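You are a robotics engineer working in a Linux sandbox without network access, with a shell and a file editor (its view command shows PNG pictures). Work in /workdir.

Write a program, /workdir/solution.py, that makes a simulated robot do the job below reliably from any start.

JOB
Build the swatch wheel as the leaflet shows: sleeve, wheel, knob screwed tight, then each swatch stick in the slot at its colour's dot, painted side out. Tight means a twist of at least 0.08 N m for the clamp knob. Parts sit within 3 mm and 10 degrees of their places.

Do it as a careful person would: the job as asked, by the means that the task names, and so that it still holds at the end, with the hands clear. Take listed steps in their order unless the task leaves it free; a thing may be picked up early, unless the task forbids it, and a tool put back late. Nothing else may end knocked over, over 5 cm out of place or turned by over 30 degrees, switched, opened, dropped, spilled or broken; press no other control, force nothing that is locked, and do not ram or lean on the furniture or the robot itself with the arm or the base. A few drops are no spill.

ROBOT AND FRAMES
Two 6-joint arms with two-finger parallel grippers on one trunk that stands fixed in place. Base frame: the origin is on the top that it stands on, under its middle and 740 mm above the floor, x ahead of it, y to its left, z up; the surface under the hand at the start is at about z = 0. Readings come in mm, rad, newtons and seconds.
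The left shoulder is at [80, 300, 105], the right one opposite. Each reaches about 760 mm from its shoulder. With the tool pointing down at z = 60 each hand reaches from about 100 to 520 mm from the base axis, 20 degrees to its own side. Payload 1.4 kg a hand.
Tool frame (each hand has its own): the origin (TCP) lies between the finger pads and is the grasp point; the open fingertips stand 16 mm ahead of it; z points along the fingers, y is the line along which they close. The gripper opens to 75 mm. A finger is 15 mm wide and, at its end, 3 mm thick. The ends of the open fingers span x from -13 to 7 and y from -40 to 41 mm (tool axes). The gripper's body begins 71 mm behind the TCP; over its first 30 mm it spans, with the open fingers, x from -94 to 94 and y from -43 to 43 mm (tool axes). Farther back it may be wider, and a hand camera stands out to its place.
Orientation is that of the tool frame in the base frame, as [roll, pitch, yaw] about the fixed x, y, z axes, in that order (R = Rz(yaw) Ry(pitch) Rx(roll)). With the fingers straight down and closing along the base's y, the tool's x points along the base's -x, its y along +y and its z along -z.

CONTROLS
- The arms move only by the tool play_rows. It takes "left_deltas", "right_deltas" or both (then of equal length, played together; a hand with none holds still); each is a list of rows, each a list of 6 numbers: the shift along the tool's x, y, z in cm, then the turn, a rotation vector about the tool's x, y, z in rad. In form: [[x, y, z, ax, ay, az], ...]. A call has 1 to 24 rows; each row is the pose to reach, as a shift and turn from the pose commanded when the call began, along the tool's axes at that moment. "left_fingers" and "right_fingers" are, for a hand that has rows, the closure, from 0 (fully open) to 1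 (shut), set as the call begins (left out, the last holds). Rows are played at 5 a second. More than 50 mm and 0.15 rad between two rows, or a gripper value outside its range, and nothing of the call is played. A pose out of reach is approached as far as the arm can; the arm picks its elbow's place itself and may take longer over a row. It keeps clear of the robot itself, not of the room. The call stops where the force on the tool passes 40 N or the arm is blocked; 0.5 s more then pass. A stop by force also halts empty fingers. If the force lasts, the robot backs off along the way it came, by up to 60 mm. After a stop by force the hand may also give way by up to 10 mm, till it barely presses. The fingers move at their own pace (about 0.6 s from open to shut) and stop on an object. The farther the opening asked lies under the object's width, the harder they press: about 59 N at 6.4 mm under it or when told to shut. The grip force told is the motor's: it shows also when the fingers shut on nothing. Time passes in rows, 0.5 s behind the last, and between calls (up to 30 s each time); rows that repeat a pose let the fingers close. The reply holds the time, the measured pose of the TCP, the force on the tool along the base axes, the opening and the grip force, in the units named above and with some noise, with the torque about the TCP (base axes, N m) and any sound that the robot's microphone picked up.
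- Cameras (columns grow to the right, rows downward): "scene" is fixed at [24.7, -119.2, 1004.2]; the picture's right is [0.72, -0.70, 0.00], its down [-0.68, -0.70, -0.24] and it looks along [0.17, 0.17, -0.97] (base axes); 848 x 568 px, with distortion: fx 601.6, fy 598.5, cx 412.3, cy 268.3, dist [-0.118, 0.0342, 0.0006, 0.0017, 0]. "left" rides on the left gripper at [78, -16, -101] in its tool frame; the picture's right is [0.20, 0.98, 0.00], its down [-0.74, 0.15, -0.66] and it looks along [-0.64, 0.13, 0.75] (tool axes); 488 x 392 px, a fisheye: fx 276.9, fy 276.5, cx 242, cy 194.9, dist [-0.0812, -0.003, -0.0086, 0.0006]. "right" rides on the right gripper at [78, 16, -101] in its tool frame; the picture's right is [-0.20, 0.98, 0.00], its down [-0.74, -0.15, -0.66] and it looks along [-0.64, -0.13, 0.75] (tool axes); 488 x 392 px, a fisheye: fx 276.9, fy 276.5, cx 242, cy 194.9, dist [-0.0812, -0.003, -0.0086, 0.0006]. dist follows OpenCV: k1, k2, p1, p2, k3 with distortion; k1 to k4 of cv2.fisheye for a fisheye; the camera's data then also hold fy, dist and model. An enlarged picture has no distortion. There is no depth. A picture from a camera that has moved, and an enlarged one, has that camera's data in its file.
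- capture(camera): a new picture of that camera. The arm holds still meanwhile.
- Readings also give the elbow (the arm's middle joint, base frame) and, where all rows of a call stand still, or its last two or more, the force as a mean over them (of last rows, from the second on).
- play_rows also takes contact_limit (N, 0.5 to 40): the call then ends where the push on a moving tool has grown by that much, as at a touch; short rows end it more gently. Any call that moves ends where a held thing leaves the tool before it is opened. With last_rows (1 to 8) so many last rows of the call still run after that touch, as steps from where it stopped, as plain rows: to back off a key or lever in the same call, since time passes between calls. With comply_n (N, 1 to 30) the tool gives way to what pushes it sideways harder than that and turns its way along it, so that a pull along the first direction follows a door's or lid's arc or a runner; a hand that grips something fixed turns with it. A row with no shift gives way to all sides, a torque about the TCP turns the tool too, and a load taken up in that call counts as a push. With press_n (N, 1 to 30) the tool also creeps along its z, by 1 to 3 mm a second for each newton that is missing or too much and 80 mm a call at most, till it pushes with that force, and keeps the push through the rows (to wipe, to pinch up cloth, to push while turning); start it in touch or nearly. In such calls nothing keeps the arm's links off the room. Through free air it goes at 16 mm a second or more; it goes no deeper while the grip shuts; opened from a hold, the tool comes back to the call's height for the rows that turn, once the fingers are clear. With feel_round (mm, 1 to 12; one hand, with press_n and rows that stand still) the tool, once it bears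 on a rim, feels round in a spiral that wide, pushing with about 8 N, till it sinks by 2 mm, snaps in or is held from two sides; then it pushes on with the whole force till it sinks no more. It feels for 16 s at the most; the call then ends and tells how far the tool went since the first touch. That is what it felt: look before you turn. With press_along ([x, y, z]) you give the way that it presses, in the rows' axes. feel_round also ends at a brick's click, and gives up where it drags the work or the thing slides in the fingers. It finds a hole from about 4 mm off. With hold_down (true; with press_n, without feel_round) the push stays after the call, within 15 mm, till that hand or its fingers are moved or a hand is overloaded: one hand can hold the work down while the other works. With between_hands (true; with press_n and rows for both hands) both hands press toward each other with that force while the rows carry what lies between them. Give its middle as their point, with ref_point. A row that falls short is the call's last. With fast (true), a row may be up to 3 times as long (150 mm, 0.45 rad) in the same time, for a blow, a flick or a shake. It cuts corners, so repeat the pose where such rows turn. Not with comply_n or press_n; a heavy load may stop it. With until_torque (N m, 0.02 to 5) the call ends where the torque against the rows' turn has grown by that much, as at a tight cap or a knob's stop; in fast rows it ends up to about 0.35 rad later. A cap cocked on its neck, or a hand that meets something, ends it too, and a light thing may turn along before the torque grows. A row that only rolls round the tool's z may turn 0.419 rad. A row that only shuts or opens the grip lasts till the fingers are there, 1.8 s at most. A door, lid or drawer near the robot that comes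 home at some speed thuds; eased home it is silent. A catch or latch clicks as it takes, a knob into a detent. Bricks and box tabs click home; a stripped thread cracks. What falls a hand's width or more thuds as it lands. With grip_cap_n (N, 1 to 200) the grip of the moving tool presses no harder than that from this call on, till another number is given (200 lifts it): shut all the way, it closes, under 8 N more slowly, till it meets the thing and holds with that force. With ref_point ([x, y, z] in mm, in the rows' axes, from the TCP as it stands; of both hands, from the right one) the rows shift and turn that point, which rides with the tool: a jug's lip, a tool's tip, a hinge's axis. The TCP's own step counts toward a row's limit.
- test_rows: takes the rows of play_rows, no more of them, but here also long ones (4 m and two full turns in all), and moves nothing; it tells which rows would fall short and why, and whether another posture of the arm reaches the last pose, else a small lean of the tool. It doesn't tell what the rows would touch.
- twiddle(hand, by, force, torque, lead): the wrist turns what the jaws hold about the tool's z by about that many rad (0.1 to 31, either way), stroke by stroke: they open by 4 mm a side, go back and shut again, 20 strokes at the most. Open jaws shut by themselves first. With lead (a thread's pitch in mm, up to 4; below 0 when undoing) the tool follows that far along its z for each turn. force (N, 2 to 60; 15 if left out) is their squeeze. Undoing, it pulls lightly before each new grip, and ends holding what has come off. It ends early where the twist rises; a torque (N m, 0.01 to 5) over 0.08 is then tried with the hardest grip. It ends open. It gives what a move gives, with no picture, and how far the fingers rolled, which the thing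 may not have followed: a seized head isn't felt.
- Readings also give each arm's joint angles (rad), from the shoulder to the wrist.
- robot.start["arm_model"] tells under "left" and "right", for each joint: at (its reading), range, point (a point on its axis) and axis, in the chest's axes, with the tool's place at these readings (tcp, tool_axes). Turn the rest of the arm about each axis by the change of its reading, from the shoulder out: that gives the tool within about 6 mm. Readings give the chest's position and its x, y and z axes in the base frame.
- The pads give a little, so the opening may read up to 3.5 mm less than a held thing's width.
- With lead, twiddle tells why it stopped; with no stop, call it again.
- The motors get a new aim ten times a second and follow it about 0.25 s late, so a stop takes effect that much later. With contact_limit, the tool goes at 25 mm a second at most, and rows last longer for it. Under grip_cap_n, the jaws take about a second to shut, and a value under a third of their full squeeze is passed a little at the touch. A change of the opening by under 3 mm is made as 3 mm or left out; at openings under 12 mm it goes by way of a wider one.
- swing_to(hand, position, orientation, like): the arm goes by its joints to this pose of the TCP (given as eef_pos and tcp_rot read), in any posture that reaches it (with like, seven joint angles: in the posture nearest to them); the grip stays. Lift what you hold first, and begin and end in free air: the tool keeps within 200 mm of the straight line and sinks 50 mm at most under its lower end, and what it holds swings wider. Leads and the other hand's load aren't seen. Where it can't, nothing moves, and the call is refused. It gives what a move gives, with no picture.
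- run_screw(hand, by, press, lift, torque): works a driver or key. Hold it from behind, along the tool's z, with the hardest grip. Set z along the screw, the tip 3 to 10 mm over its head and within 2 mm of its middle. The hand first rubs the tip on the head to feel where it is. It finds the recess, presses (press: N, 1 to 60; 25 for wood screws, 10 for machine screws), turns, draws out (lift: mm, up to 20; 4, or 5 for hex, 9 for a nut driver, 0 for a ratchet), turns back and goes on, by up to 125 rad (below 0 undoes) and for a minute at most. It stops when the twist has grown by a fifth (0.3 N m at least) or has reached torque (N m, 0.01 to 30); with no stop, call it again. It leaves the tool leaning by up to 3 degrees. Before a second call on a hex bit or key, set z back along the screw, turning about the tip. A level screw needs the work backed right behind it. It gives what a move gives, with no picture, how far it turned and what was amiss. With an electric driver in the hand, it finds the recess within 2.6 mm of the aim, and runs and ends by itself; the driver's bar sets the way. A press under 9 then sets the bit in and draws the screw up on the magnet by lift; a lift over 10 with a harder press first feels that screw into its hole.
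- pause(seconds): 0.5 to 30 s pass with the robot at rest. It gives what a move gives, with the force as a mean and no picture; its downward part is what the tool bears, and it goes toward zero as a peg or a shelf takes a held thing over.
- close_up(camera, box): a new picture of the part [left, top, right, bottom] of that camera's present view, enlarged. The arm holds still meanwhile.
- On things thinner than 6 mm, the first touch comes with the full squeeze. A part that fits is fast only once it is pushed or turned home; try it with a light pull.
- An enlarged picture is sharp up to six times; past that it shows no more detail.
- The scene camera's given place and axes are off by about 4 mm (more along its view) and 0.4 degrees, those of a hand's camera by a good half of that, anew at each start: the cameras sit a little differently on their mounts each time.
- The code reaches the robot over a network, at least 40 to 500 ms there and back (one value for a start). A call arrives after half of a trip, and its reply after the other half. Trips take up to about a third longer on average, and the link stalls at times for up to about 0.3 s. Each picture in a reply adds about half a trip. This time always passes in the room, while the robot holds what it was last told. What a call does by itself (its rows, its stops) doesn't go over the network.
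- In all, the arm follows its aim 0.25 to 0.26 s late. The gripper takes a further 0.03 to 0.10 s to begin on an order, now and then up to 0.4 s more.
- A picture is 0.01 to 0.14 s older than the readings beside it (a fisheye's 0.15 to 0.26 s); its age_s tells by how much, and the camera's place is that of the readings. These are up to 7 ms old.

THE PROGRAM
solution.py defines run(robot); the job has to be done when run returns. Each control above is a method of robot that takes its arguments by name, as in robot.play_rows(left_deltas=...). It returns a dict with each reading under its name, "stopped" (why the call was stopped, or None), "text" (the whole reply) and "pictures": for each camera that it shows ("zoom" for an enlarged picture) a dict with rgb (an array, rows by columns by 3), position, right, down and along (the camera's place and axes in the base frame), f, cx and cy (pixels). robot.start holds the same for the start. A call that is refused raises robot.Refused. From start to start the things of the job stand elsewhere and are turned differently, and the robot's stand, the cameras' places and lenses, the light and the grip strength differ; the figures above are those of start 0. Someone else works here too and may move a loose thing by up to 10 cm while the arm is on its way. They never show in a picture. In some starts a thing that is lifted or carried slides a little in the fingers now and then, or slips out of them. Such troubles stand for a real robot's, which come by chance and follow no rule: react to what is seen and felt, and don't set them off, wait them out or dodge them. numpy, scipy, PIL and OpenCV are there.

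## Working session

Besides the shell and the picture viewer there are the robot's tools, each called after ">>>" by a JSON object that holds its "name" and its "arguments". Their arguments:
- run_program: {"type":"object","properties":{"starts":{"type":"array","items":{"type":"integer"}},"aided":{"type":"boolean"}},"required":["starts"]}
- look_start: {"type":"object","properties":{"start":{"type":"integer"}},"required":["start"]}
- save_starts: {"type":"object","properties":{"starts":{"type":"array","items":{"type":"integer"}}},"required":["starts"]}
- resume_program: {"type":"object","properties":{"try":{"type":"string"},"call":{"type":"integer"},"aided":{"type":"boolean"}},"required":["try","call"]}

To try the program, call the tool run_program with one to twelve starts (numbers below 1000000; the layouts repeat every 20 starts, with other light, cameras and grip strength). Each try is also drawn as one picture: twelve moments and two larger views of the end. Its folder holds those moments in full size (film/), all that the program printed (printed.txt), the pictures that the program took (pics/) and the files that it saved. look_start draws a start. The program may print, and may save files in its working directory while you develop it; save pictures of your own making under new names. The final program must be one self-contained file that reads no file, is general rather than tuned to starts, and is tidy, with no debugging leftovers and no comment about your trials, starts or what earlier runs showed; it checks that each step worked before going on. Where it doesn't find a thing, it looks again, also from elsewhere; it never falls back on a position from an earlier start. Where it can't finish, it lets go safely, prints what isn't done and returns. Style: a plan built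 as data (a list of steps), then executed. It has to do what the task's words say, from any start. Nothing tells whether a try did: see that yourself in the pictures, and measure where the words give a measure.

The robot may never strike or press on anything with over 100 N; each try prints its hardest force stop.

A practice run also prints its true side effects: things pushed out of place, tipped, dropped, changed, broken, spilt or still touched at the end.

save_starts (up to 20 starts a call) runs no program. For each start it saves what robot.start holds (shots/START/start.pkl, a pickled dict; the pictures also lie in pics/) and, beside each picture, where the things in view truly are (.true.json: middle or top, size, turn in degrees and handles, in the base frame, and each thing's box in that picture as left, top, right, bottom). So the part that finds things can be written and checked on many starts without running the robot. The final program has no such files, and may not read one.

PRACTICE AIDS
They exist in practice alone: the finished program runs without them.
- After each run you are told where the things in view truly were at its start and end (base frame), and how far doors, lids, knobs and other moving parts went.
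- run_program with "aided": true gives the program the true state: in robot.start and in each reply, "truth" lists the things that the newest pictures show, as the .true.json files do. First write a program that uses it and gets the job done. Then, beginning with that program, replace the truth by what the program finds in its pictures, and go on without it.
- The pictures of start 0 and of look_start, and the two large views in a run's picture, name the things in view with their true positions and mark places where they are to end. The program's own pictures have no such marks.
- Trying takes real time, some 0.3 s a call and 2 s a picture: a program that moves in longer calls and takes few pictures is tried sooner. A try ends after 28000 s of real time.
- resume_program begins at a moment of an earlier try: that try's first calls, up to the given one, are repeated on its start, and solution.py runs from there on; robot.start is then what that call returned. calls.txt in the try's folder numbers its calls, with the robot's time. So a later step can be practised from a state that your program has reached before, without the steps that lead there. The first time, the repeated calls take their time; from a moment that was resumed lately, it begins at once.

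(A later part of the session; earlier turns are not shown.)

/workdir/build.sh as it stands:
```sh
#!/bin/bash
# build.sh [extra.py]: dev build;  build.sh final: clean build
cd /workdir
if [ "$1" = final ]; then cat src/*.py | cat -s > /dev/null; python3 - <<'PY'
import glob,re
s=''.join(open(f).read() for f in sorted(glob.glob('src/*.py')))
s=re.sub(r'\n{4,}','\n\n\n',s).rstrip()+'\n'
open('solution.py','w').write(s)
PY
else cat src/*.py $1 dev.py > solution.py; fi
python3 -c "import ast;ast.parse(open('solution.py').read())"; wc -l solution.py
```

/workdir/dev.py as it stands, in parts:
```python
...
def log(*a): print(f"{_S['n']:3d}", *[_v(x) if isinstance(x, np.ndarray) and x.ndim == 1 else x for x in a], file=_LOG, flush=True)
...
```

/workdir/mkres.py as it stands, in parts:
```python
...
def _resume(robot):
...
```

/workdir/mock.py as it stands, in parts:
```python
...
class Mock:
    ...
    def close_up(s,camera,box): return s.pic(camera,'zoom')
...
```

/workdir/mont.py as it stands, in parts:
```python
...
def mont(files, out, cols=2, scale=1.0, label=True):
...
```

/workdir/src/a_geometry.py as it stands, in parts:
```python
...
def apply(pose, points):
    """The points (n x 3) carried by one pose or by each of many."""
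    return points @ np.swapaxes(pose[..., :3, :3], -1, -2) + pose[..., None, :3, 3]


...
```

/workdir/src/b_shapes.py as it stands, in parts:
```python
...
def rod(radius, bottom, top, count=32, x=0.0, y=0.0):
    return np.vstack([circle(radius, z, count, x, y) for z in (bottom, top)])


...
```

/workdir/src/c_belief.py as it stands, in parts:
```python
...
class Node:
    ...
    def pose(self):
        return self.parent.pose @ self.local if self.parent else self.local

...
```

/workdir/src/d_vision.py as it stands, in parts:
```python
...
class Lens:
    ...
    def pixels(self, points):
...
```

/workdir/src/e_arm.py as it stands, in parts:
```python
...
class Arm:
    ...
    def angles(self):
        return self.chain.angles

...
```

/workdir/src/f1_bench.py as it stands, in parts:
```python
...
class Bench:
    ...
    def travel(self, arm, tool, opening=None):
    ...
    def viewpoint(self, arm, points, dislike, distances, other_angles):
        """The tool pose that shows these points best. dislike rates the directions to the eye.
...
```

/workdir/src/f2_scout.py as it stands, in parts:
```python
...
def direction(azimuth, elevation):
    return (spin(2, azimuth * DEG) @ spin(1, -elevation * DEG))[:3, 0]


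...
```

```bash
cd /workdir && cat src/f2_scout.py src/g0_planner.py
```

```text
# ------------------------------------------------------------------------------------------- scout

def direction(azimuth, elevation):
    return (spin(2, azimuth * DEG) @ spin(1, -elevation * DEG))[:3, 0]


def lying(step, length, thickness):
    """The poses of a part on its side, with its middle over the origin."""
    return turns(step) @ shift(length / 2, 0, thickness / 2) @ spin(1, -90 * DEG)


NONE = np.zeros((0, 4, 4))
Stances = namedtuple("Stances", "step upright tumbled")  # how a thing may rest; the step of the search in mm
STANCES = {
    "board": Stances(12, turns(3, -90, 90), NONE), "foot": Stances(6, turns(15), NONE),
    "wheel": Stances(7, turns(10), NONE), "sleeve": Stances(3, turns(360), lying(15, 50, 21.8)),
    "knob": Stances(3, turns(360), lying(20, 18, 28.8)),
    **dict.fromkeys(PAINTS, Stances(5, NONE, np.vstack([lying(10, 74, 2.8) @ face for face in turns(180)])))}

LOOKOUTS = [  # hand, middle of the view, azimuth and elevation of the eye, what is looked for
    ("left", (340, 210), 170, 62, ("wheel", "foot", "board")),
    ("left", (290, 110), 110, 62, ("wheel", "foot", "board")),
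    ("right", (320, 130), 250, 55, ("wheel", "foot")),
    ("right", (350, -170), 180, 62, ("sleeve", "knob")),
]


def within(body, points):
    inner = apply(inv(body.pose), points)
    return np.min([solid.heights(inner).max(1) for solid in body.shape.solids], 0)


class Scout:
    """Finds the things on the table: at the start, and whenever one is not where it was."""

    def __init__(self, bench):
        self.bench = bench

    def ground(self, body, step, anywhere):
        """The points on which a body may rest: on the board, or else also on table, foot and wheel."""
        bench = self.bench
        flat = block(np.arange(150, min(520, bench.leaflet), step), np.arange(-380, 420, step), [0])
        if not bench.board.known:
            return flat + BOARD_TOP * Z
        levels = [flat] if anywhere else []
        for support, top in ((bench.board, 0), (bench.foot, FOOT_TOP), (bench.wheel, DISC_TOP))[:3 if anywhere else 1]:
            if support.known:
                level = flat + (support.pose[2, 3] + top) * Z
                levels.append(level[within(support, level - 3 * Z) < 0])
        points = np.vstack(levels)
        for other in bench.things:
            if other.known and other is not body:
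                points = points[within(other, points + 5 * Z) > 3]
        return points

    def spot(self, view, body, anywhere):
        """Looks for a body all over a picture. A wheel on the foot stands in for the foot."""
        bench = self.bench
        marker, offset = (bench.wheel, bench.wheel.local) if bench.wheel.parent is body else (body, np.eye(4))
        step, upright, tumbled = STANCES[marker.name]
        points = self.ground(body, step, anywhere)
        points = points[view.inside(view.pixels(apply(inv(view.camera.pose), points)), -100)]
        stances = np.vstack([upright, tumbled]) if anywhere else upright
        view.blank(bench.bodies)
        place, score = view.search(marker, (shift(*points.T)[:, None] @ stances @ offset).reshape(-1, 4, 4), step)
        view.blank([])
        if score < 0.12:
            return
        swing, tilt = np.array([step, 0.1]) / marker.shape.radius / DEG
        height, tilt = (0.15, tilt) if place[2, 2] > 0.7 else (3.0, 6.0)
        cell = spread((step, step, height), (tilt, tilt, swing))
        body.attach(None, place @ inv(offset), cell * (8, 8, 1, 1, 1, 4), offset @ marker.level(place))
        if marker in (bench.foot, bench.wheel):
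            nearer = view.fit(marker, inv(view.camera.pose) @ place, scatter(cell))[0]
            body.local = view.search(marker, place @ twist(nearer) @ turns(3), 2)[0] @ inv(offset)
        view.bodies = bench.bodies
        near = scatter(np.maximum(cell, spread(4, 3)), marker.level(place))
        if not view.observe(marker, 0.8 if body is bench.board else 0.6, near):
            body.forget()
        elif body is bench.board:
            bench.leaflet = min(bench.leaflet, body.pose[0, 3] + BOARD_SIZE[0] / 2)

    def balance(self, arm, view):
        """Learns a camera's colour cast from the bare plastic of the wheel."""
        points = apply(self.bench.wheel.pose, circle(31, DISC_TOP, 48))
        pixels = view.pixels(apply(inv(arm.camera.pose), points))
        clear = view.inside(pixels) & ~hidden(arm.camera.pose[:3, 3], points, view.bodies)
        if clear.sum() > 15:
            arm.cast = arm.cast * np.median(view.colours(pixels[clear]), axis=0) / PLASTIC

    def sweep(self, side, middle, azimuth, elevation, names, anywhere=False):
        """Looks from one place for those of these things that are missing."""
        bench = self.bench
        arm = bench.arms[side]
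        patch = block(*np.add.outer(middle, (-70, 0, 70)), [BOARD_TOP])
        bench.face(arm, patch, direction(azimuth, elevation), (260, 320, 380))
        view = bench.look(arm)
        for finger in arm.fingers:
            view.observe(finger, 0.7)
        for name in names:
            body = next(thing for thing in bench.things if thing.name == name)
            seat = getattr(body, "last_seat", None)
            if body.local is None and seat and seat.parent.known:
                body.rest(seat)
                if not view.observe(body, 0.6):
                    body.forget()
            if body.local is None:
                self.spot(view, body, anywhere)
        if "wheel" in names and bench.wheel in view.shown:
            self.balance(arm, view)

    def find(self, body):
        """Looks for one thing from many places, first round where it was last seen."""
        last = body.points.mean(0) if len(body.points) else (330, 0)
        x, y = np.clip(last[:2], (200, -300), (430, 330))
        near, far, aside = ("left", "right", 70) if y > 0 else ("right", "left", -70)
        places = [(near, (x, y), 180, 65), (near, (x, y), 180 - aside, 55), (far, (x, y), 180 + aside, 55),
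                  *((side, (300, s * y), 180, 65) for y in (60, 230) for side, s in (("left", 1), ("right", -1)))]
        for place in places:
            with suppress(Setback):
                self.sweep(*place, [body.name], isinstance(body, Part))
            if body.known:
                return
        raise Setback(f"the {body.name} is not to be seen")

    def survey(self):
        """Finds the board, the foot and the parts of the stack."""
        bench = self.bench
        for lookout in LOOKOUTS:
            with suppress(Setback):
                self.sweep(*lookout)
        for body in bench.things:
            if body.local is None and body not in bench.sticks:
                self.find(body)

    def read_racks(self):
        """Tells the sticks in the racks apart by their paint, judged against their bare shanks."""
        bench, tones = self.bench, []
        head, shank = (block([1.4], (-2.5, 0, 2.5), z) for z in ((50, 54, 58, 62, 66), (16, 20, 24)))
        for rack, arm in zip(bench.racks, bench.arms.values()):
            heads, shanks = apply(RACK_SLOTS, head), apply(RACK_SLOTS, shank)
            bench.face(arm, apply(rack.pose, np.vstack([*heads, rack.shape.points])), unit(rack.pose[:3, 0] + 0.8 * Z))
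            view = bench.look(arm)
            if rack not in view.shown:
                bench.lose(bench.board)
                raise Setback("a rack is not where it should be")
            paint, bare = (tone(view.colours(view.pixels(apply(inv(arm.camera.pose) @ rack.pose, points))))
                           for points in (heads, shanks))
            tones += list(np.median(paint, 1) - np.median(bare, (0, 1)))
        differences = tone(list(PAINTS.values()))[:, None] - tones
        misfits = norm((differences - differences.mean((0, 1))) / (0.3, 0.25, 0.25), axis=-1)
        sticks, slots = linear_sum_assignment(misfits ** 2)
        if misfits[sticks, slots].max() > 4:
            raise Setback("the colours of the sticks are not clear")
        for stick, slot in zip(sticks, slots):
            bench.sticks[stick].rest(bench.rack_seats[slot])

    def unseen(self, parts):
        """Looks at the wheel from several sides. Gives those of these seated parts that never show."""
        bench, left = self.bench, set(parts)
        for side, azimuth in (("left", 130), ("right", 230), ("left", 80), ("right", 280)):
            points = apply(bench.wheel.pose, rod(75, 0, 75, 8))
            with suppress(Setback):
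                bench.face(bench.arms[side], points, direction(azimuth, 45), (240, 300))
                view = bench.look(bench.arms[side], points)
                left -= {part for part in parts if part in left and view.observe(part, 0.5)}
            if not left:
                break
        return left


# ----------------------------------------------------------------------------------------- planner

class Planner:
    """Chooses arm and grip for a part, and where to set it down between if no one grip will do."""

    LEG = 1.6  # the cost of carrying a part once more

    def __init__(self, bench):
        self.bench, self.arms = bench, list(bench.arms.values())

    def effort(self, arm, part, seat, ways):
        """For each of a part's spins in a seat and each grip: how hard it is to work there."""
        tools = (seat.pose() @ part.spins[:, None] @ np.array([g.pose for g in ways])).reshape(-1, 4, 4)
        openings = np.tile([g.opening for g in ways], len(part.spins))
        angles = arm.aim(shift(0, 0, np.array([0, seat.depth + 12]))[:, None] @ tools)
        margin = arm.chain.margin(angles).min(0) / DEG - 1
        points = self.bench.obstacles(arm, [part], other_hand=False)
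        points = points[norm(points - seat.pose()[:3, 3], axis=1) < 300]
        ground = min(BOARD_TOP, apply(seat.pose(), part.shape.points)[:, 2].min())
        room = np.zeros(len(tools))
        for opening in set(openings[margin > 1]):
            k = np.nonzero((margin > 1) & (openings == opening))[0]
            raised = (shift(0, 0, np.linspace(0, seat.depth + 20, 3))[:, None] @ tools[k]).reshape(-1, 4, 4)
            room[k] = self.bench.clearance(arm, raised, points, opening, False, ground).reshape(3, -1).min(0)
        reach = norm((seat.pose() - arm.chain.root)[:2, 3])
        cost = 2.5 / np.maximum(margin, 1) + 3 / np.maximum(room, 0.5) + (reach / 650) ** 4 + (angles[0, :, 5] / 5) ** 2
        return np.where(room > 0.5, cost, np.inf).reshape(len(part.spins), -1)

    def table(self, part, seat):
        """The least effort in a seat, for each arm and grip."""
        return np.array([self.effort(arm, part, seat, part.grips).min(0) for arm in self.arms])

    def free_spots(self, part, radius):
        """Places on the board with this much room round them."""
        board = self.bench.board
        points = self.bench.obstacles(self.arms[0], [part], other_hand=False)
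        return [spot for spot in shift(*grid(np.arange(-60, 61, 40), np.arange(-240, 241, 60)))
                if (np.abs(spot[:2, 3]) + radius < BOARD_SIZE / 2).all()
                and norm((points - (board.pose @ spot)[:3, 3])[:, :2], axis=1).min() > radius + 20]

    def spare_seats(self, part):
        """Where a part may wait: a stick either way round in a free slot, others on the board."""
        bench = self.bench
        if part in bench.sticks:
            taken = [stick.pose[:3, 3] for stick in bench.sticks if stick.known and stick is not part]
            free = [seat for seat in bench.rack_seats + bench.wheel_seats
                    if norm(taken - seat.pose()[:3, 3], axis=1).min() > 8]
            return [seat._replace(local=seat.local @ turn) for seat in free for turn in turns(180)]
        spots = self.free_spots(part, norm(part.shape.points[:, :2], axis=1).max())
        return [Seat(bench.board, spot @ turn, 0.0, 0.0)
                for spot in spots for turn in turns(360 if len(part.spins) > 1 else 60)]

    def prospects(self, part, goal, spare):
        """The seats to go by, the goal first, with their tables and the cost of going on from each."""
        seats = [goal] + (self.spare_seats(part) if spare else [])
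        tables = np.array([self.table(part, seat) for seat in seats])
        liking = np.array([g.cost for g in part.grips])
        legs = (tables[:, None] + tables + liking).min((2, 3)) + self.LEG
        values = np.r_[0, np.full(len(seats) - 1, np.inf)]
        for _ in range(2):
            values = np.minimum(values, (legs + values).min(1))
        return seats, tables + liking, values

    def choose_grip(self, part, goal):
        """The arm, the spin of the part and the grip with which to take it from where it is."""
        here = part.seat if part.sunk else Seat(part, np.eye(4), 0.0, 0.0)
        efforts = np.array([self.effort(arm, part, here, part.grips) for arm in self.arms])
        efforts += self.bench.whim(efforts.shape)
        for spare in (False, True):
            _, tables, values = self.prospects(part, goal, spare)
            costs = efforts + (tables + values[:, None, None]).min(0)[:, None]
            if costs.min() < 1.8 * self.LEG:
                break
        if not np.isfinite(costs.min()):
            raise Setback(f"no grip on the {part.name} leads to its place")
        arm, turn, grip = np.unravel_index(np.argmin(costs), costs.shape)
        return self.arms[arm], part.spins[turn], part.grips[grip]

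    def choose_seat(self, arm, part, goal):
        """Where to take a part as it now lies in the hand, and its spin there; None if nowhere will do."""
        grip = part.grip._replace(pose=inv(part.local))
        for spare in (False, True):
            seats, _, values = self.prospects(part, goal, True) if spare else ([goal], None, np.zeros(1))
            costs = np.array([self.effort(arm, part, seat, [grip])[:, 0] for seat in seats]) + values[:, None]
            costs += self.bench.whim(costs.shape)
            if costs.min() < 1.8 * self.LEG:
                break
        seat, turn = np.unravel_index(np.argmin(costs), costs.shape)
        return (seats[seat], part.spins[turn]) if np.isfinite(costs.min()) else None

    def choose_stroke(self, knob, seat):
        """The arm and grip that turn a knob farthest in one call, and the knob's spins along that stroke."""
        spins, strokes = turns(7.5), []
        for arm in self.arms:
            for grip in knob.grips:
                angles = arm.aim(seat.pose() @ spins @ grip.pose)
                order = np.argsort(angles[:, 5])
                for run in np.split(order, np.nonzero(arm.chain.margin(angles[order]) < 4 * DEG)[0]):
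                    spare = max(0, len(run) - 25) // 2
                    strokes.append((len(run) - 20 * grip.cost, arm, grip, spins[run[1 + spare:][:24]]))
        return max(strokes, key=lambda stroke: stroke[0])[1:]
```

```bash
cd /workdir && for s in 25 27 30 32 36 37; do echo "== $s"; grep -E "=====|BLOCKED|SETBACK|SPARE" runs/018_start$s/log.txt | awk '{$1="";print}' | cut -c1-80 | uniq -c | awk '{printf "%s |", $0} END {print ""}' | tr -s ' ' | cut -c1-1500; done
```

```text
== 25
 1 ===== survey | 1 ===== fit sleeve | 1 ===== fit wheel | 1 ===== fit knob | 3 BLOCKED knob 2 | 1 ===== tighten knob | 1 SETBACK the left arm: stopped in row 12 (left hand): the torque grew by the amo | 1 ===== fit pink | 1 ===== fit purple | 1 ===== fit blue | 1 PLAN seat wheel SPARE [293.8 -26.7 76.6 0.1 -0.2 -88.3] q [-62.0 18.0 67.0 76.0 | 6 BLOCKED blue 2 | 1 SETBACK the blue does not go in | 1 PLAN seat wheel SPARE [290.0 -27.6 76.6 0.3 -0.2 -91.3] q [-62.0 15.0 71.0 71.0 | 6 BLOCKED blue 2 | 1 SETBACK the blue does not go in | 1 PLAN seat wheel SPARE [289.8 -27.5 76.5 0.2 -0.0 -91.2] q [-62.0 15.0 71.0 71.0 | 5 BLOCKED blue 2 | 1 ===== fit teal | 1 PLAN seat wheel SPARE [289.4 -27.8 76.6 0.1 -0.2 -92.2] q [-59.0 20.0 63.0 80.0 | 1 ===== fit grey | 1 ===== fit white | 1 ===== fit black | 1 ===== fit brown | 1 PLAN seat wheel SPARE [293.5 -27.5 76.4 -0.0 0.1 91.3] q [54.0 8.0 81.0 74.0 24 | 1 ===== fit green | 1 ===== fit yellow | 1 ===== fit orange | 1 ===== fit red | 1 ===== inspect | 1 ===== withdraw |
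== 27
 1 ===== survey | 1 ===== fit sleeve | 1 ===== fit wheel | 1 ===== fit knob | 1 ===== tighten knob | 1 SETBACK the left arm: stopped in row 17 (left hand): the torque grew by the amo | 1 ===== fit pink | 1 ===== fit purple | 1 ===== fit blue | 1 PLAN seat rack SPARE [236.7 -269.1 10.2 -0.1 0.1 -0.9] q [8.0 -20.0 118.0 86.0 | 1 ===== fit teal | 1 PLAN seat wheel SPARE [310.1 -39.7 76.5 -0.1 -0.1 -90.2] q [-58.0 22.0 63.0 82. | 1 ===== fit grey | 1 SETBACK there is no free way for the right arm | 1 ===== fit white | 1 ===== fit black | 1 ===== fit brown | 1 PLAN seat rack SPARE [239.8 -99.1 9.9 -0.1 0.1 -0.9] q [55.0 10.0 93.0 80.0 -0. | 3 BLOCKED brown 2 | 1 ===== fit green | 1 ===== fit yellow | 1 ===== fit orange | 1 ===== fit red | 1 ===== inspect | 1 ===== withdraw |
== 30
 1 ===== survey | 1 ===== fit sleeve | 1 ===== fit wheel | 1 ===== fit knob | 1 ===== tighten knob | 1 SETBACK the left arm: stopped in row 13 (left hand): the torque grew by the amo | 1 ===== fit pink | 1 ===== fit purple | 1 ===== fit blue | 1 PLAN seat wheel SPARE [293.2 -32.7 76.4 -0.2 -0.2 -90.9] q [-60.0 18.0 67.0 77. | 1 ===== fit teal | 1 PLAN seat wheel SPARE [293.3 -32.6 76.4 0.0 -0.2 -90.9] q [-60.0 18.0 67.0 77.0 | 1 ===== fit grey | 1 ===== fit white | 1 ===== fit black | 1 ===== fit brown | 1 PLAN seat wheel SPARE [295.8 -32.6 76.3 0.1 0.1 91.0] q [53.0 7.0 82.0 73.0 23. | 1 ===== fit green | 1 ===== fit yellow | 1 ===== fit orange | 1 ===== fit red | 1 ===== inspect | 1 ===== withdraw |
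== 32
 1 ===== survey | 1 ===== fit sleeve | 1 ===== fit wheel | 1 ===== fit knob | 1 ===== tighten knob | 1 SETBACK the left arm: stopped in row 15 (left hand): the torque grew by the amo | 1 ===== fit pink | 1 ===== fit purple | 1 ===== fit blue | 1 PLAN seat rack SPARE [230.5 -263.5 10.0 -0.1 0.0 -0.2] q [7.0 -22.0 120.0 84.0 | 6 BLOCKED blue 2 | 1 SETBACK the blue does not go in | 1 PLAN seat rack SPARE [230.1 -263.7 10.2 -0.2 0.0 -0.2] q [6.0 -23.0 120.0 83.0 | 6 BLOCKED blue 2 | 1 SETBACK the blue does not go in | 1 PLAN seat rack SPARE [230.0 -263.7 10.3 -0.2 0.0 -0.2] q [6.0 -23.0 121.0 83.0 | 1 ===== fit teal | 1 PLAN seat wheel SPARE [300.1 -33.4 76.5 -0.1 -0.2 -89.9] q [-59.0 22.0 62.0 82. | 6 BLOCKED teal 2 | 1 SETBACK the teal does not go in | 1 PLAN seat wheel SPARE [300.9 -33.1 76.4 0.2 -0.2 -89.4] q [-60.0 16.0 71.0 72.0 | 6 BLOCKED teal 2 | 1 SETBACK the teal does not go in | 2 BLOCKED teal 2 | 1 SETBACK the teal sticks | 1 ===== fit grey | 1 ===== fit white | 1 ===== fit black | 1 ===== fit brown | 1 PLAN seat rack SPARE [231.1 -93.5 9.6 -0.2 -0.0 -0.3] q [56.0 9.0 94.0 78.0 -1. | 1 ===== fit green | 1 ===== fit yellow | 1 ===== fit orange | 1 ===== fit red | 1 ===== inspect | 1 ===== withdraw |
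== 36
 1 ===== survey | 1 ===== fit sleeve | 1 ===== fit wheel | 1 ===== fit knob | 1 ===== tighten knob | 1 SETBACK the left arm: stopped in row 15 (left hand): the torque grew by the amo | 1 ===== fit pink | 1 ===== fit purple | 1 ===== fit blue | 1 PLAN seat wheel SPARE [285.7 -29.5 76.5 -0.1 -0.2 -91.9] q [-60.0 18.0 67.0 77. | 1 ===== fit teal | 1 PLAN seat wheel SPARE [284.4 -29.7 76.3 -0.1 -0.1 -93.2] q [-60.0 17.0 69.0 76. | 1 ===== fit grey | 1 ===== fit white | 1 ===== fit black | 1 ===== fit brown | 1 PLAN seat wheel SPARE [288.4 -28.7 76.4 0.1 0.1 90.9] q [53.0 9.0 76.0 77.0 16. | 1 ===== fit green | 1 ===== fit yellow | 1 ===== fit orange | 1 ===== fit red | 1 ===== inspect | 1 ===== withdraw |
== 37
 1 ===== survey | 1 ===== fit sleeve | 1 ===== fit wheel | 1 ===== fit knob | 1 ===== tighten knob | 1 SETBACK the left arm: stopped in row 16 (left hand): the torque grew by the amo | 1 ===== fit pink | 1 ===== fit purple | 1 PLAN seat wheel SPARE [215.5 25.2 76.5 -0.0 0.1 0.5] q [65.0 18.0 63.0 82.0 -7. | 1 ===== fit blue | 1 PLAN seat wheel SPARE [277.0 -35.9 76.2 0.0 0.1 -89.3] q [-63.0 19.0 66.0 76.0 | 1 BLOCKED blue 2 | 1 ===== fit teal | 1 PLAN seat wheel SPARE [274.3 -36.5 76.3 -0.2 -0.1 -91.4] q [-60.0 22.0 60.0 81. | 1 ===== fit grey | 1 ===== fit white | 1 ===== fit black | 1 ===== fit brown | 1 PLAN seat wheel SPARE [244.1 -28.5 76.4 0.0 0.1 59.7] q [56.0 12.0 71.0 90.0 14 | 1 ===== fit green | 1 ===== fit yellow | 1 ===== fit orange | 1 ===== fit red | 1 ===== inspect | 1 ===== withdraw |
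```

```bash
cd /workdir && n=$(grep -n "BLOCKED teal" runs/018_start25/log.txt | head -1 | cut -d: -f1); grep -n "BLOCKED" runs/018_start25/log.txt | head -30; 
```

```text
198: 93 BLOCKED knob 2
211: 99 BLOCKED knob 2
225:106 BLOCKED knob 2
542:283 BLOCKED blue 2
560:292 BLOCKED blue 2
576:299 BLOCKED blue 2
593:307 BLOCKED blue 2
609:314 BLOCKED blue 2
626:322 BLOCKED blue 2
664:343 BLOCKED blue 2
682:352 BLOCKED blue 2
702:363 BLOCKED blue 2
719:371 BLOCKED blue 2
737:381 BLOCKED blue 2
754:389 BLOCKED blue 2
791:408 BLOCKED blue 2
812:420 BLOCKED blue 2
830:429 BLOCKED blue 2
851:441 BLOCKED blue 2
870:451 BLOCKED blue 2
```

```bash
cd /workdir && sed -n 500,562p runs/018_start25/log.txt | cut -c1-190
```

```text
262    ok rack n126 s0.85 x1 [-0.4 -0.2 0.2 -0.1 0.0 0.3]
262    FAIL blue n112 s0.27 x1 [-0.2 -0.1 0.2 0.8 3.1 1.8]
263 l play_ 7 [226.6 -86.8 73.9 -179.9 31.9 91.2] w 22.0 F [0.4 0.1 0.3] 
264 l PIC [156, 44, 332, 220]
264    ok rack n86 s0.92 x2 [0.2 -0.0 0.3 0.2 0.0 0.2]
264    FAIL blue n106 s0.37 x3 [-0.0 0.0 -0.0 -0.3 2.4 5.2]
265 l play_ 2 [226.5 -87.0 73.5 -179.8 31.8 91.1] w 22.0 F [-0.9 1.6 -0.7] 
266 l play_ 2 [226.4 -87.0 73.4 -179.7 31.9 91.1] w 22.0 F [-0.8 1.5 -0.2] 
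267 l play_ 4 [226.0 -87.2 73.4 -179.6 31.9 91.1] w 2.2 F [-1.4 1.1 -0.3] T [-0.05, 0.04, 0.0] G 53.5 
268 l play_ 4 [226.1 -87.4 86.5 -179.4 31.4 91.2] w 2.2 F [-1.2 2.0 -2.3] 
269 l play_ 3 [226.3 -88.4 105.8 -179.4 31.6 91.2] w 2.2 F [0.4 -2.2 -1.7] 
269 PLAN seat wheel SPARE [293.8 -26.7 76.6 0.1 -0.2 -88.3] q [-62.0 18.0 67.0 76.0 -27.0 -61.0] 0.5s
270 l play_ 16 [286.3 -29.2 164.0 179.7 31.0 -179.6] w 2.2 F [1.0 -3.3 1.8] off [2.0 -7.2 23.8 -1.0 0.5 -1.1] 
271 r play_ 15 [406.9 -156.8 181.5 179.6 41.1 -91.2] w 74.9 F [-3.1 -0.2 -1.6] 
272 l PIC [219, 0, 454, 235]
272    ok wheel n291 s0.96 x0 [-0.5 0.1 -0.1 -0.1 0.0 -0.0]
272    ok rack n80 s0.88 x3 [-1.0 -0.0 -0.1 -0.0 0.1 0.1]
272    ok foot n15 s1.00 x0 [0.0 0.1 -0.0 -0.0 -0.0 0.0]
272    ok rack n15 s0.93 x0 [-0.2 0.1 0.1 0.0 -0.0 -0.0]
272    ok blue n125 s0.81 x8 [-1.0 1.8 -1.7 2.6 0.4 4.0]
273 r PIC [274, 56, 414, 195]
273    ok wheel n292 s0.92 x1 [-0.2 0.3 0.4 0.2 0.1 0.0]
273    ok foot n96 s0.80 x6 [0.1 -0.5 0.5 0.2 0.4 -0.3]
273    ok blue n110 s0.83 x10 [1.4 -1.4 0.6 -2.2 -0.4 -0.0]
274 l play_ 2 [291.5 -26.8 154.5 -179.1 31.6 178.4] w 2.2 F [1.3 -2.2 -0.3] off [0.2 -0.9 13.1 0.0 -0.4 0.2] 
275 l PIC [217, 0, 465, 248]
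275    ok wheel n277 s0.97 x2 [0.3 0.5 0.5 -0.0 -0.0 0.1]
275    ok rack n50 s0.88 x2 [-0.3 0.2 -0.1 0.1 0.1 0.2]
275    ok foot n14 s1.00 x1 [0.3 0.3 -0.2 -0.0 0.0 0.0]
275    ok rack n18 s1.00 x1 [-0.5 -0.1 -0.1 -0.0 0.0 -0.1]
275    ok blue n123 s0.81 x1 [0.0 0.1 -0.1 0.1 -0.1 0.5]
276 r PIC [275, 52, 414, 192]
276    ok wheel n286 s0.93 x1 [-0.2 0.2 -0.3 0.0 -0.1 0.0]
276    ok foot n96 s0.82 x3 [0.1 -0.7 0.4 0.1 0.3 -0.2]
276    ok blue n108 s0.78 x5 [-0.8 -0.9 -0.1 -0.6 -0.1 0.3]
277 l play_ 2 [291.1 -26.8 154.9 -179.1 31.7 178.8] w 2.2 F [0.0 -0.7 -0.9] off [0.2 -1.3 13.7 -0.1 -0.5 1.2] 
278 l play_ 2 [292.5 -27.7 157.5 -179.2 32.3 177.0] w 2.2 F [0.9 -1.6 -0.5] off [1.0 0.7 16.2 0.5 -0.4 -0.4] 
279 l play_ 2 [292.5 -27.9 157.5 -179.1 32.2 177.3] w 2.2 F [-0.1 0.6 -0.5] off [1.3 0.7 16.3 0.5 -0.5 -0.2] 
280 l play_ 2 [292.5 -27.9 157.5 -179.1 32.2 177.3] w 2.2 F [0.4 -1.5 0.5] off [1.3 0.7 16.3 0.5 -0.5 -0.2] 
281 l play_ 2 [292.0 -26.8 154.1 -179.5 32.0 177.1] w 2.2 F [-0.3 -0.8 -1.2] off [-0.2 0.0 12.9 0.3 -0.2 -0.2] 
282 l play_ 4 [292.5 -27.6 146.9 179.5 31.5 176.6] w 2.2 F [-1.6 2.4 1.2] off [-0.5 -0.1 5.6 -0.2 0.8 -0.2] 
283 l play_ 2 [292.8 -26.1 146.9 -179.3 32.1 177.5] w 2.2 F [-0.1 -0.5 4.6] off [-0.7 0.9 5.7 0.3 -0.4 0.1] 
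283 BLOCKED blue 2
284 l play_ 4 [292.6 -25.9 159.7 -179.3 32.0 177.5] w 2.2 F [-2.3 4.1 -2.4] off [-0.9 0.6 18.5 0.3 -0.3 0.1] 
285 l play_ 2 [292.8 -26.3 159.5 -179.2 32.0 177.6] w 2.2 F [0.8 -2.6 0.6] off [-0.4 0.9 18.2 0.3 -0.4 0.1] 
286 l play_ 2 [293.0 -26.8 157.3 -179.4 31.9 177.5] w 2.2 F [-0.1 2.1 -1.0] off [-0.2 0.8 16.1 0.1 -0.2 0.1] 
287 l PIC [217, 0, 466, 248]
287    ok wheel n278 s0.97 x1 [0.3 0.3 -0.4 0.2 0.1 -0.9]
287    ok rack n48 s0.89 x0 [-0.4 0.0 0.0 0.0 0.1 0.0]
287    ok rack n18 s1.00 x0 [-0.1 -0.2 -0.3 -0.0 0.0 0.0]
287    ok foot n12 s1.00 x0 [-0.2 0.1 0.0 -0.0 -0.0 0.0]
287    ok blue n124 s0.82 x1 [-0.1 0.9 0.4 0.8 -0.0 0.4]
288 r PIC [275, 54, 414, 194]
288    ok wheel n293 s0.92 x3 [0.5 0.5 -0.2 -0.1 -0.1 -0.0]
288    ok foot n96 s0.82 x3 [0.2 -0.8 0.4 0.1 0.2 -0.3]
288    ok blue n108 s0.89 x3 [0.3 -1.0 0.0 -1.1 -0.0 0.1]
289 l play_ 2 [291.2 -28.1 155.5 -179.5 31.2 176.7] w 2.2 F [-1.6 2.0 -1.6] off [0.9 -1.1 14.8 -0.8 -0.1 0.5] 
290 l play_ 2 [292.1 -27.6 155.7 -179.7 31.5 176.7] w 2.2 F [0.9 -1.1 0.4] off [0.3 0.2 15.0 -0.5 0.0 0.5] 
291 l play_ 5 [292.8 -28.6 147.3 179.0 30.8 176.0] w 2.2 F [-1.1 1.4 3.1] off [-0.0 0.1 6.6 -1.1 1.2 0.5] 
292 l play_ 3 [291.7 -26.9 147.8 -179.0 32.5 176.8] w 2.2 F [0.5 -2.6 4.4] off [0.3 0.9 7.1 0.5 -0.7 0.3] 
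292 BLOCKED blue 2
293 l play_ 2 [291.6 -26.5 155.8 -179.3 32.4 176.6] w 2.2 F [-1.9 2.3 -1.7] off [-0.3 0.7 15.1 0.4 -0.4 0.3] 
294 l play_ 2 [291.1 -27.8 156.0 -178.6 32.2 177.5] w 2.2 F [-0.4 0.6 -1.0] off [1.5 -0.1 15.3 0.1 -1.0 0.7] 
```

```bash
cd /workdir && sed -n 866,905p runs/018_start25/log.txt | cut -c1-190; grep -n "fit blue" runs/018_start30/log.txt
```

```text
448 l play_ 2 [288.7 -28.2 155.6 -179.7 33.0 174.0] w 2.2 F [-0.8 0.9 0.6] off [0.8 1.7 14.9 0.8 -0.2 0.3] 
449 l play_ 2 [288.0 -28.0 154.8 179.9 32.7 172.7] w 2.2 F [0.0 0.4 -0.2] off [0.2 0.7 14.1 0.6 0.2 -0.7] 
450 l play_ 4 [288.4 -28.6 147.2 178.7 32.0 172.1] w 2.2 F [-1.4 2.6 2.3] off [-0.4 0.4 6.5 -0.1 1.3 -0.7] 
451 l play_ 3 [288.9 -26.5 147.2 -179.3 32.6 174.1] w 2.2 F [-0.6 -1.7 4.8] off [-0.6 1.3 6.5 0.4 -0.5 0.2] 
451 BLOCKED blue 2
452 l play_ 4 [287.8 -25.2 157.8 -179.3 32.4 174.1] w 2.2 F [-0.5 2.0 -1.7] off [-1.9 0.0 17.2 0.2 -0.4 0.2] 
453 l play_ 2 [288.6 -25.5 157.8 -179.3 32.6 174.1] w 2.2 F [0.4 0.1 0.6] off [-1.6 1.1 17.1 0.4 -0.5 0.3] 
454 l play_ 2 [288.0 -26.4 157.3 -178.8 32.4 174.8] w 2.2 F [-0.6 1.9 0.4] off [-0.2 0.1 16.6 0.1 -0.9 0.7] 
455 l play_ 2 [286.8 -27.0 156.9 -178.6 32.0 174.5] w 2.2 F [-0.2 0.2 0.4] off [0.5 -1.4 16.2 -0.2 -1.0 0.3] 
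456 l PIC [218, 0, 466, 247]
456    ok wheel n278 s0.97 x1 [0.5 -0.2 -0.1 0.1 -0.0 -0.7]
456    ok rack n39 s0.92 x0 [0.5 -0.0 0.2 0.0 -0.0 0.2]
456    ok foot n13 s1.00 x1 [0.3 0.3 -0.2 0.0 -0.0 0.0]
456    ok rack n15 s1.00 x0 [-0.3 -0.2 -0.3 -0.0 0.0 0.0]
456    ok blue n122 s0.80 x0 [-0.1 0.7 -0.1 0.6 -0.1 -0.1]
457 r PIC [273, 49, 413, 189]
457    ok wheel n284 s0.92 x1 [0.2 0.6 -0.2 -0.1 -0.0 -0.0]
457    ok foot n95 s0.91 x1 [0.4 -0.9 0.6 0.1 0.0 -0.1]
457    ok blue n108 s0.74 x4 [1.2 -0.2 -0.1 -0.5 -0.1 0.0]
458 l play_ 2 [286.2 -26.6 156.9 -178.8 31.9 173.9] w 2.2 F [-0.7 -0.1 1.1] off [-0.1 -1.3 15.9 -0.3 -0.8 0.6] 
459 l play_ 5 [287.1 -28.3 142.2 179.3 30.7 172.8] w 2.2 F [0.2 -1.6 2.1] off [-0.5 -1.6 1.2 -1.4 0.9 0.5] 
460 l play_ 2 [286.3 -28.2 139.0 179.9 31.9 172.6] w 2.2 F [0.9 -2.1 3.4] off [0.2 -1.2 -1.9 -0.3 0.3 -0.1] 
461 l play_ 4 [285.8 -26.9 136.8 179.4 31.7 172.1] w 22.3 F [-0.9 2.1 -0.5] 
462 l play_ 6 [285.9 -26.8 169.5 179.0 31.5 171.9] w 22.3 F [-0.5 2.6 -1.2] 
463 l PIC [216, 0, 455, 238]
463    ok wheel n279 s0.99 x3 [-0.8 -0.4 -0.6 -0.0 0.1 -0.9]
463    ok rack n45 s0.84 x0 [0.3 0.3 -0.0 0.0 0.0 0.1]
463    ok blue n112 s0.86 x1 [-0.5 -0.3 0.5 -1.1 1.8 0.1]
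464 r PIC [273, 41, 413, 181]
464    ok wheel n282 s0.92 x2 [-0.0 0.9 -0.2 -0.1 -0.0 0.0]
464    ok foot n95 s0.93 x1 [0.3 -1.1 0.6 0.0 0.0 -0.0]
464    ok blue n121 s0.79 x1 [-0.5 0.2 -0.1 1.5 -0.0 0.5]
464 released blue [-0.5 0.3 0.3 0.4 1.9 0.5] wheelspin -2.6 T[291, -33, 112]/-7/2 T[295, 30, 89]/-95/0 T[295, 30, 114]/-136/0
464 PLAN grip blue right open 22 q [55.0 6.0 82.0 74.0 26.0 55.0] tilt 33 0.0s
465 l play_ 13 [269.1 354.0 236.1 179.7 24.5 -165.2] w 22.3 F [1.1 -1.6 1.8] 
466 r play_ 16 [286.1 -27.9 173.5 -179.4 31.3 177.0] w 21.6 F [2.4 2.7 1.3] 
467 r PIC [192, 0, 431, 239]
467    ok wheel n258 s0.98 x3 [1.3 0.3 -0.1 0.3 0.1 -0.1]
467    ok blue n104 s0.86 x1 [-0.0 0.1 -0.2 0.0 0.2 -0.7]
468 r play_ 7 [285.5 -26.9 140.4 -179.6 31.7 177.1] w 21.6 F [1.7 0.7 1.3] 
467:234 ===== fit blue
```

```bash
cd /workdir && cat mkres.py && cat off.py && sed -n 280,286p runs/018_start25/calls.txt | cut -c1-250; ls *.py | head -50 >/dev/null; cat mont.py
```

```text
# mkres.py TRY CALL body.py -> res.py : embeds the belief at that picture call
import sys,pickle,zlib,base64,numpy as np
d='/workdir/runs/'+sys.argv[1]; n=int(sys.argv[2])
st=pickle.load(open(d+'/start.pkl','rb')); st.pop('truth',None)
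for p in st['pictures'].values(): p['rgb']=np.zeros_like(p['rgb'])
side,s,_=pickle.load(open(f'{d}/s{n:03d}.pkl','rb'))
blob=base64.b85encode(zlib.compress(pickle.dumps((st,s,n)))).decode()
open('/workdir/res.py','w').write(f'''
def _resume(robot):
    import pickle,zlib,base64,types
    st,s,n=pickle.loads(zlib.decompress(base64.b85decode({blob!r})))
    job=Job(types.SimpleNamespace(start=st)); b=job.bench; _restore(b,s); _S['n']=n
    for a in b.arms.values():
        a.robot=robot; a.call('pause',seconds=0.5)
    for name,part in b.parts.items():
        g=job.goals[name]
        if part.seat and part.seat.parent is g.parent and np.allclose(part.seat.local,g.local): part.seat=g
    return job
'''+open(sys.argv[3]).read())
# offline helpers: exec this
import pickle,time,sys,os,glob
W='/workdir/'
for f in sorted(glob.glob(W+'src/*.py')): exec(open(f).read())
os.makedirs(W+'tmp',exist_ok=True); os.chdir(W+'tmp')
_r=globals().pop('run',None)
exec(open(W+'dev.py').read())
class Rob:
    Refused=KeyError
    def __init__(s,d): s.start=pickle.load(open(d+'/start.pkl','rb'))
def snaps(d): return sorted(int(os.path.basename(f)[1:-4]) for f in glob.glob(d+'/s[0-9]*.pkl'))
def snap(d,n):
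    side,s,p=pickle.load(open(f'{d}/s{n:03d}.pkl','rb')); p['rgb']=cv2.imdecode(p['rgb'],1); return side,s,p
def relook(b,d,n):
    side,s,p=snap(d,n); _restore(b,s); a=b.arms[side]; a.follow(a.camera_reading(p)@inv(a.mount)); _S['n']=n
    return a,View(p,a.camera,b.bodies,a.cast),p
def relook_full(b,d,n,subject=None):
    side,s,p=snap(d,n); _restore(b,s); a=b.arms[side]; _S['n']=n
    a.call=lambda *x,**k:{'pictures':{side:p,'zoom':p}}
    return a,b.look(a,None,subject),p
280 539.0 s play_rows
281 540.1 s play_rows
282 541.6 s play_rows
283 542.7 s play_rows
284 544.2 s play_rows
285 545.3 s play_rows
286 546.4 s play_rows
import sys, cv2, numpy as np
def mont(files, out, cols=2, scale=1.0, label=True):
    ims=[cv2.imread(f) if isinstance(f,str) else f for f in files]
    if scale!=1: ims=[cv2.resize(i,None,fx=scale,fy=scale,interpolation=cv2.INTER_CUBIC if scale>1 else cv2.INTER_AREA) for i in ims]
    H=max(i.shape[0] for i in ims);W=max(i.shape[1] for i in ims)
    ims=[cv2.copyMakeBorder(i,0,H-i.shape[0],0,W-i.shape[1],0) for i in ims]
    if label:
        for i,f in zip(ims,files):
            if isinstance(f,str): cv2.putText(i,f.split('/')[-1][:-4],(3,14),0,0.5,(0,255,255),1)
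    while len(ims)%cols: ims.append(np.zeros_like(ims[0]))
    cv2.imwrite(out,np.vstack([np.hstack(ims[k:k+cols]) for k in range(0,len(ims),cols)]))
if __name__=='__main__':
    mont(sys.argv[4:],sys.argv[1],int(sys.argv[2]),float(sys.argv[3]))
```

```bash
cd /workdir && cat > tmp/body1.py <<'E'
def run(robot):
    job=_resume(robot); b=job.bench
    seat=b.wheel_seats[3]
    for side in ('left','right'):
        arm=b.arms[side]
        p=apply(inv(arm.camera.pose), seat.pose(11)[None,:3,3])
        u=arm.lens.pixels(p)[0]; h=22
        r=robot.close_up(camera=side, box=[int(u[0]-h),int(u[1]-h),int(u[0]+h),int(u[1]+h)])
        cv2.imwrite(f'z_{side}.png', r['pictures']['zoom']['rgb'][:,:,::-1])
    r=robot.close_up(camera='scene', box=[300,100,560,300])
    log([ (t['name'],t['centre'],t['yaw'],t.get('tilt')) for t in r.get('truth',[]) if 'blue' in t['name'] or 'wheel' in t['name']])
    arm=b.arms['right']
    for az,el in ((270,25),(320,30),(225,30)):
        try:
            tool=b.viewpoint(arm, apply(seat.pose(11), rod(7,2,14,4)), lambda e: 3*(1-e@direction(az,el)), (170,200,240), b.arms['left'].angles[None])
            arm.sent=None; b.travel(arm,tool)
        except Setback: continue
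        p=apply(inv(arm.camera.pose), seat.pose(11)[None,:3,3])
        u=arm.lens.pixels(p)[0]; h=28
        r=robot.close_up(camera='right', box=[int(u[0]-h),int(u[1]-h),int(u[0]+h),int(u[1]+h)])
        cv2.imwrite(f'z_{az}.png', r['pictures']['zoom']['rgb'][:,:,::-1])
        log(az, arm.camera.pose[:3,3], [ (t['name'],t['centre'],t['yaw'],t.get('tilt')) for t in r.get('truth',[]) if 'blue' in t['name'] or 'wheel' in t['name']])
E
python3 mkres.py 018_start25 276 tmp/body1.py && ./build.sh res.py
```

```text
1973 solution.py
```

>>> {"name": "resume_program", "arguments": {"try": "018_start25", "call": 283, "aided": true}}

```text
start 25: the program ran to its end; ended at 559 s after 14 calls; force stops 0; side effects: swatch blue is still touched; picture: runs/019_start25/film.png
truly, at the start (base frame, mm): spacer sleeve middle [387.0, -165.0, 33.0], turned -94.0 degrees; slotted wheel middle [357.0, 208.0, 25.0], turned -20.0 degrees; red swatch stick middle [227.0, 152.0, 45.0], turned -90.0 degrees; orange swatch stick middle [227.0, -160.0, 45.0], turned -90.0 degrees; yellow swatch stick middle [227.0, 288.0, 45.0], turned -90.0 degrees; green swatch stick middle [227.0, -228.0, 45.0], turned -90.0 degrees; teal swatch stick middle [227.0, 220.0, 45.0], turned -90.0 degrees; purple swatch stick middle [227.0, -262.0, 45.0], turned -90.0 degrees; pink swatch stick middle [227.0, 322.0, 45.0], turned -90.0 degrees; brown swatch stick middle [227.0, -194.0, 45.0], turned -90.0 degrees; black swatch stick middle [227.0, 254.0, 45.0], turned -90.0 degrees; white swatch stick middle [227.0, -126.0, 45.0], turned -90.0 degrees; grey swatch stick middle [227.0, 186.0, 45.0], turned -90.0 degrees; clamp knob middle [322.0, -215.0, 17.0], turned -174.0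 degrees; swatch wheel leaflet middle [600.0, 96.0, 133.0], turned -92.0 degrees; green parts board middle [330.0, 30.0, 10.0], turned -90.0 degrees
truly, at the end (base frame, mm): spacer sleeve middle [295.0, 30.0, 47.0], turned -106.0 degrees; slotted wheel middle [295.0, 30.0, 89.0], turned -90.0 degrees; red swatch stick middle [228.0, 152.0, 45.0], turned -90.0 degrees; orange swatch stick middle [228.0, -160.0, 45.0], turned -90.0 degrees; yellow swatch stick middle [228.0, 288.0, 45.0], turned -90.0 degrees; green swatch stick middle [228.0, -228.0, 45.0], turned -90.0 degrees; teal swatch stick middle [228.0, 220.0, 45.0], turned -90.0 degrees; blue swatch stick middle [295.0, -32.0, 118.0], turned -5.0 degrees; purple swatch stick middle [358.0, 29.0, 112.0], turned 90.0 degrees; pink swatch stick middle [347.0, 59.0, 113.0], turned 120.0 degrees; brown swatch stick middle [228.0, -194.0, 45.0], turned -90.0 degrees; black swatch stick middle [228.0, 254.0, 45.0], turned -90.0 degrees; white swatch stick middle [228.0, -126.0, 45.0], turned -90.0 degrees; grey swatch stick middle [228.0, 186.0, 45.0], turned -90.0 degrees; clamp knob middle [295.0, 30.0, 114.0], turned -136.0 degrees; swatch wheel foot middle [295.0, 30.0, 63.0], turned -90.0 degrees
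```

```bash
cd /workdir && ls runs/019_start25 && grep -v "play_\|swing" runs/019_start25/log.txt | cut -c1-260 | head -12; python3 mont.py tmp/a.png 3 1.0 runs/019_start25/z_*.png
```

```text
calls.txt
end.pkl
film
film.png
log.txt
moves.pkl
pics
printed.txt
solution.py
start.pkl
z_225.png
z_270.png
z_320.png
z_left.png
z_right.png
277 l pause 0 [292.0 -26.1 147.1 -178.9 31.8 177.9] w 2.2 F [-0.3 -1.5 2.4] 
277 clock: 544.2
278 r pause 0 [406.9 -155.2 182.3 -179.7 41.0 -90.5] w 74.9 F [-2.5 -0.4 -1.1] 
278 clock: 545.4
278 [('slotted wheel', [295.0, 30.0, 89.0], -90.0, 1), ('blue swatch stick', [295.0, -32.0, 119.0], -5.0, 1), ('swatch wheel foot', [295.0, 30.0, 63.0], -90.0, 0)]
280 270 [279.5 -267.1 115.7] [('slotted wheel', [295.0, 30.0, 89.0], -90.0, 1), ('blue swatch stick', [295.0, -32.0, 118.0], -5.0, 1), ('swatch wheel foot', [295.0, 30.0, 63.0], -90.0, 0)]
282 320 [431.6 -225.6 128.8] [('slotted wheel', [295.0, 30.0, 89.0], -90.0, 1), ('blue swatch stick', [295.0, -32.0, 118.0], -5.0, 1), ('swatch wheel foot', [295.0, 30.0, 63.0], -90.0, 0)]
284 225 [195.7 -247.5 97.7] [('slotted wheel', [295.0, 30.0, 89.0], -90.0, 1), ('blue swatch stick', [295.0, -32.0, 118.0], -5.0, 1), ('swatch wheel foot', [295.0, 30.0, 63.0], -90.0, 0)]
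284 clock 558.1 real 790 cpu 3
284 left errors [0.2 0.0 -0.7 2.8 -1.2 2.0] mount [0.5 0.5 -0.0 0.1 -0.2 -0.1] base [2.7 -0.1 -3.2 -0.2 -0.5 0.3]
284 right errors [0.5 0.2 -0.2 -2.1 -0.5 0.2] mount [-1.4 2.5 -1.1 0.0 -0.0 0.3] base [-4.2 -1.9 2.5 -0.3 -1.0 0.6]
284 TRUTH sleeve:[295,30,47]/-106/0 wheel:[295,30,89]/-90/1 red:[228,152,45]/-90/5 orange:[228,-160,45]/-90/5 yellow:[228,288,45]/-90/5 green:[228,-228,45]/-90/5 teal:[228,220,45]/-90/5 blue:[295,-32,118]/-5/1 purple:[358,29,112]/90/1 pink:[347,59,113]/120/6 b
```

View /workdir/tmp/a.png

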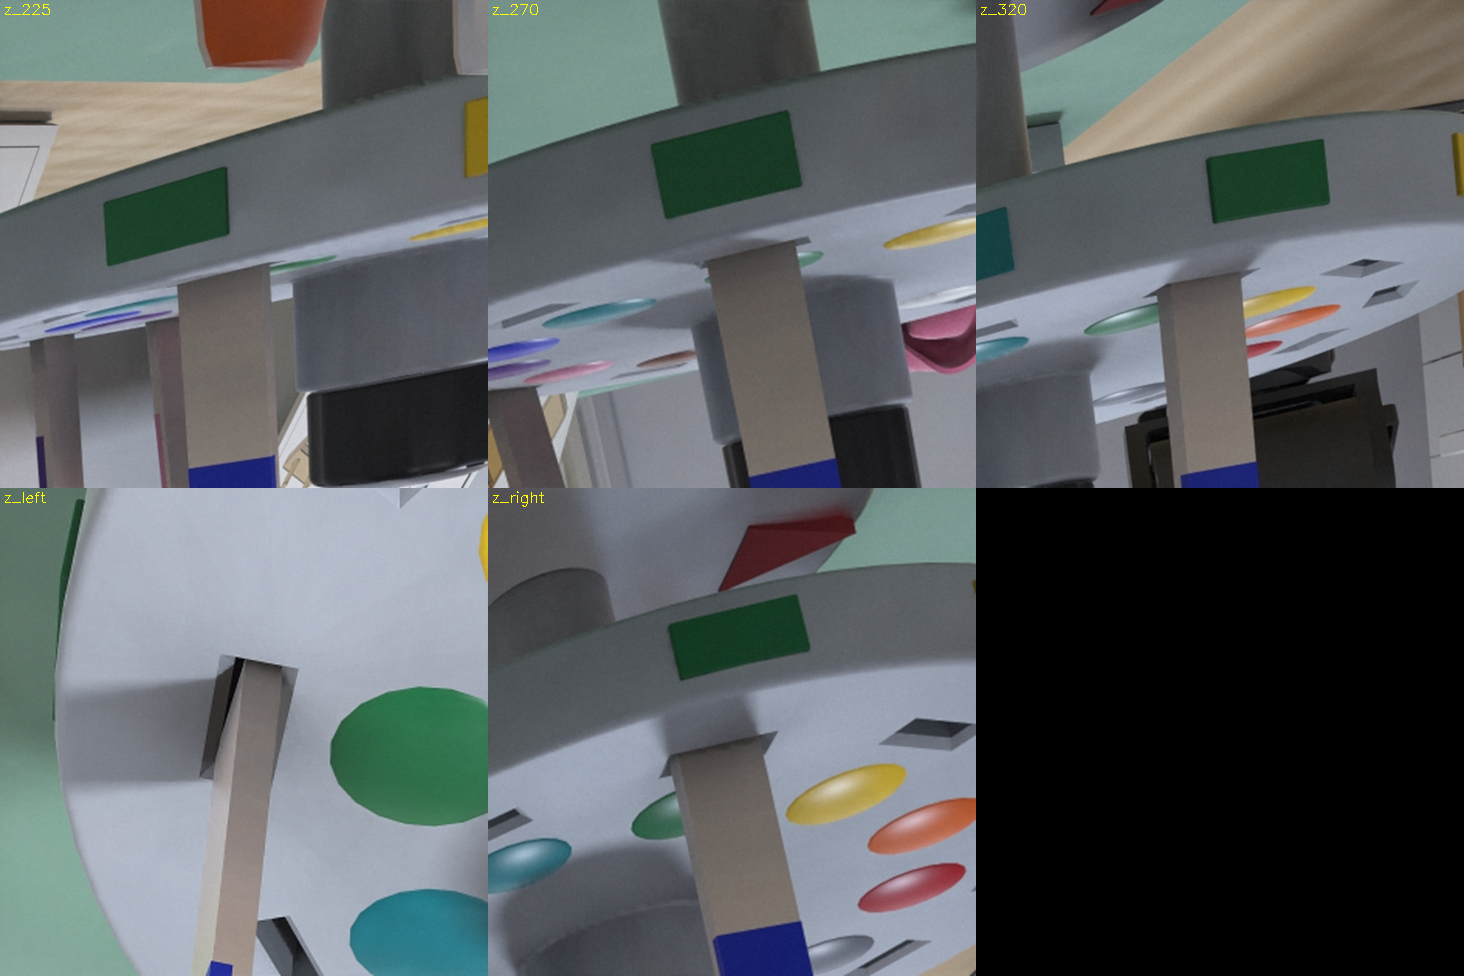

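```bash
cd /workdir && python3 - <<'E'
import cv2,numpy as np
from mont import mont
d='runs/018_start25/'
ims=[cv2.imread(d+f'v{n}.jpg') for n in (264,272,275)]
print([i.shape for i in ims])
mont([d+f'v{n}.jpg' for n in (264,272)],'tmp/a.png',2,0.9)
E
```

```text
[(976, 976, 3), (976, 976, 3), (976, 976, 3)]
```

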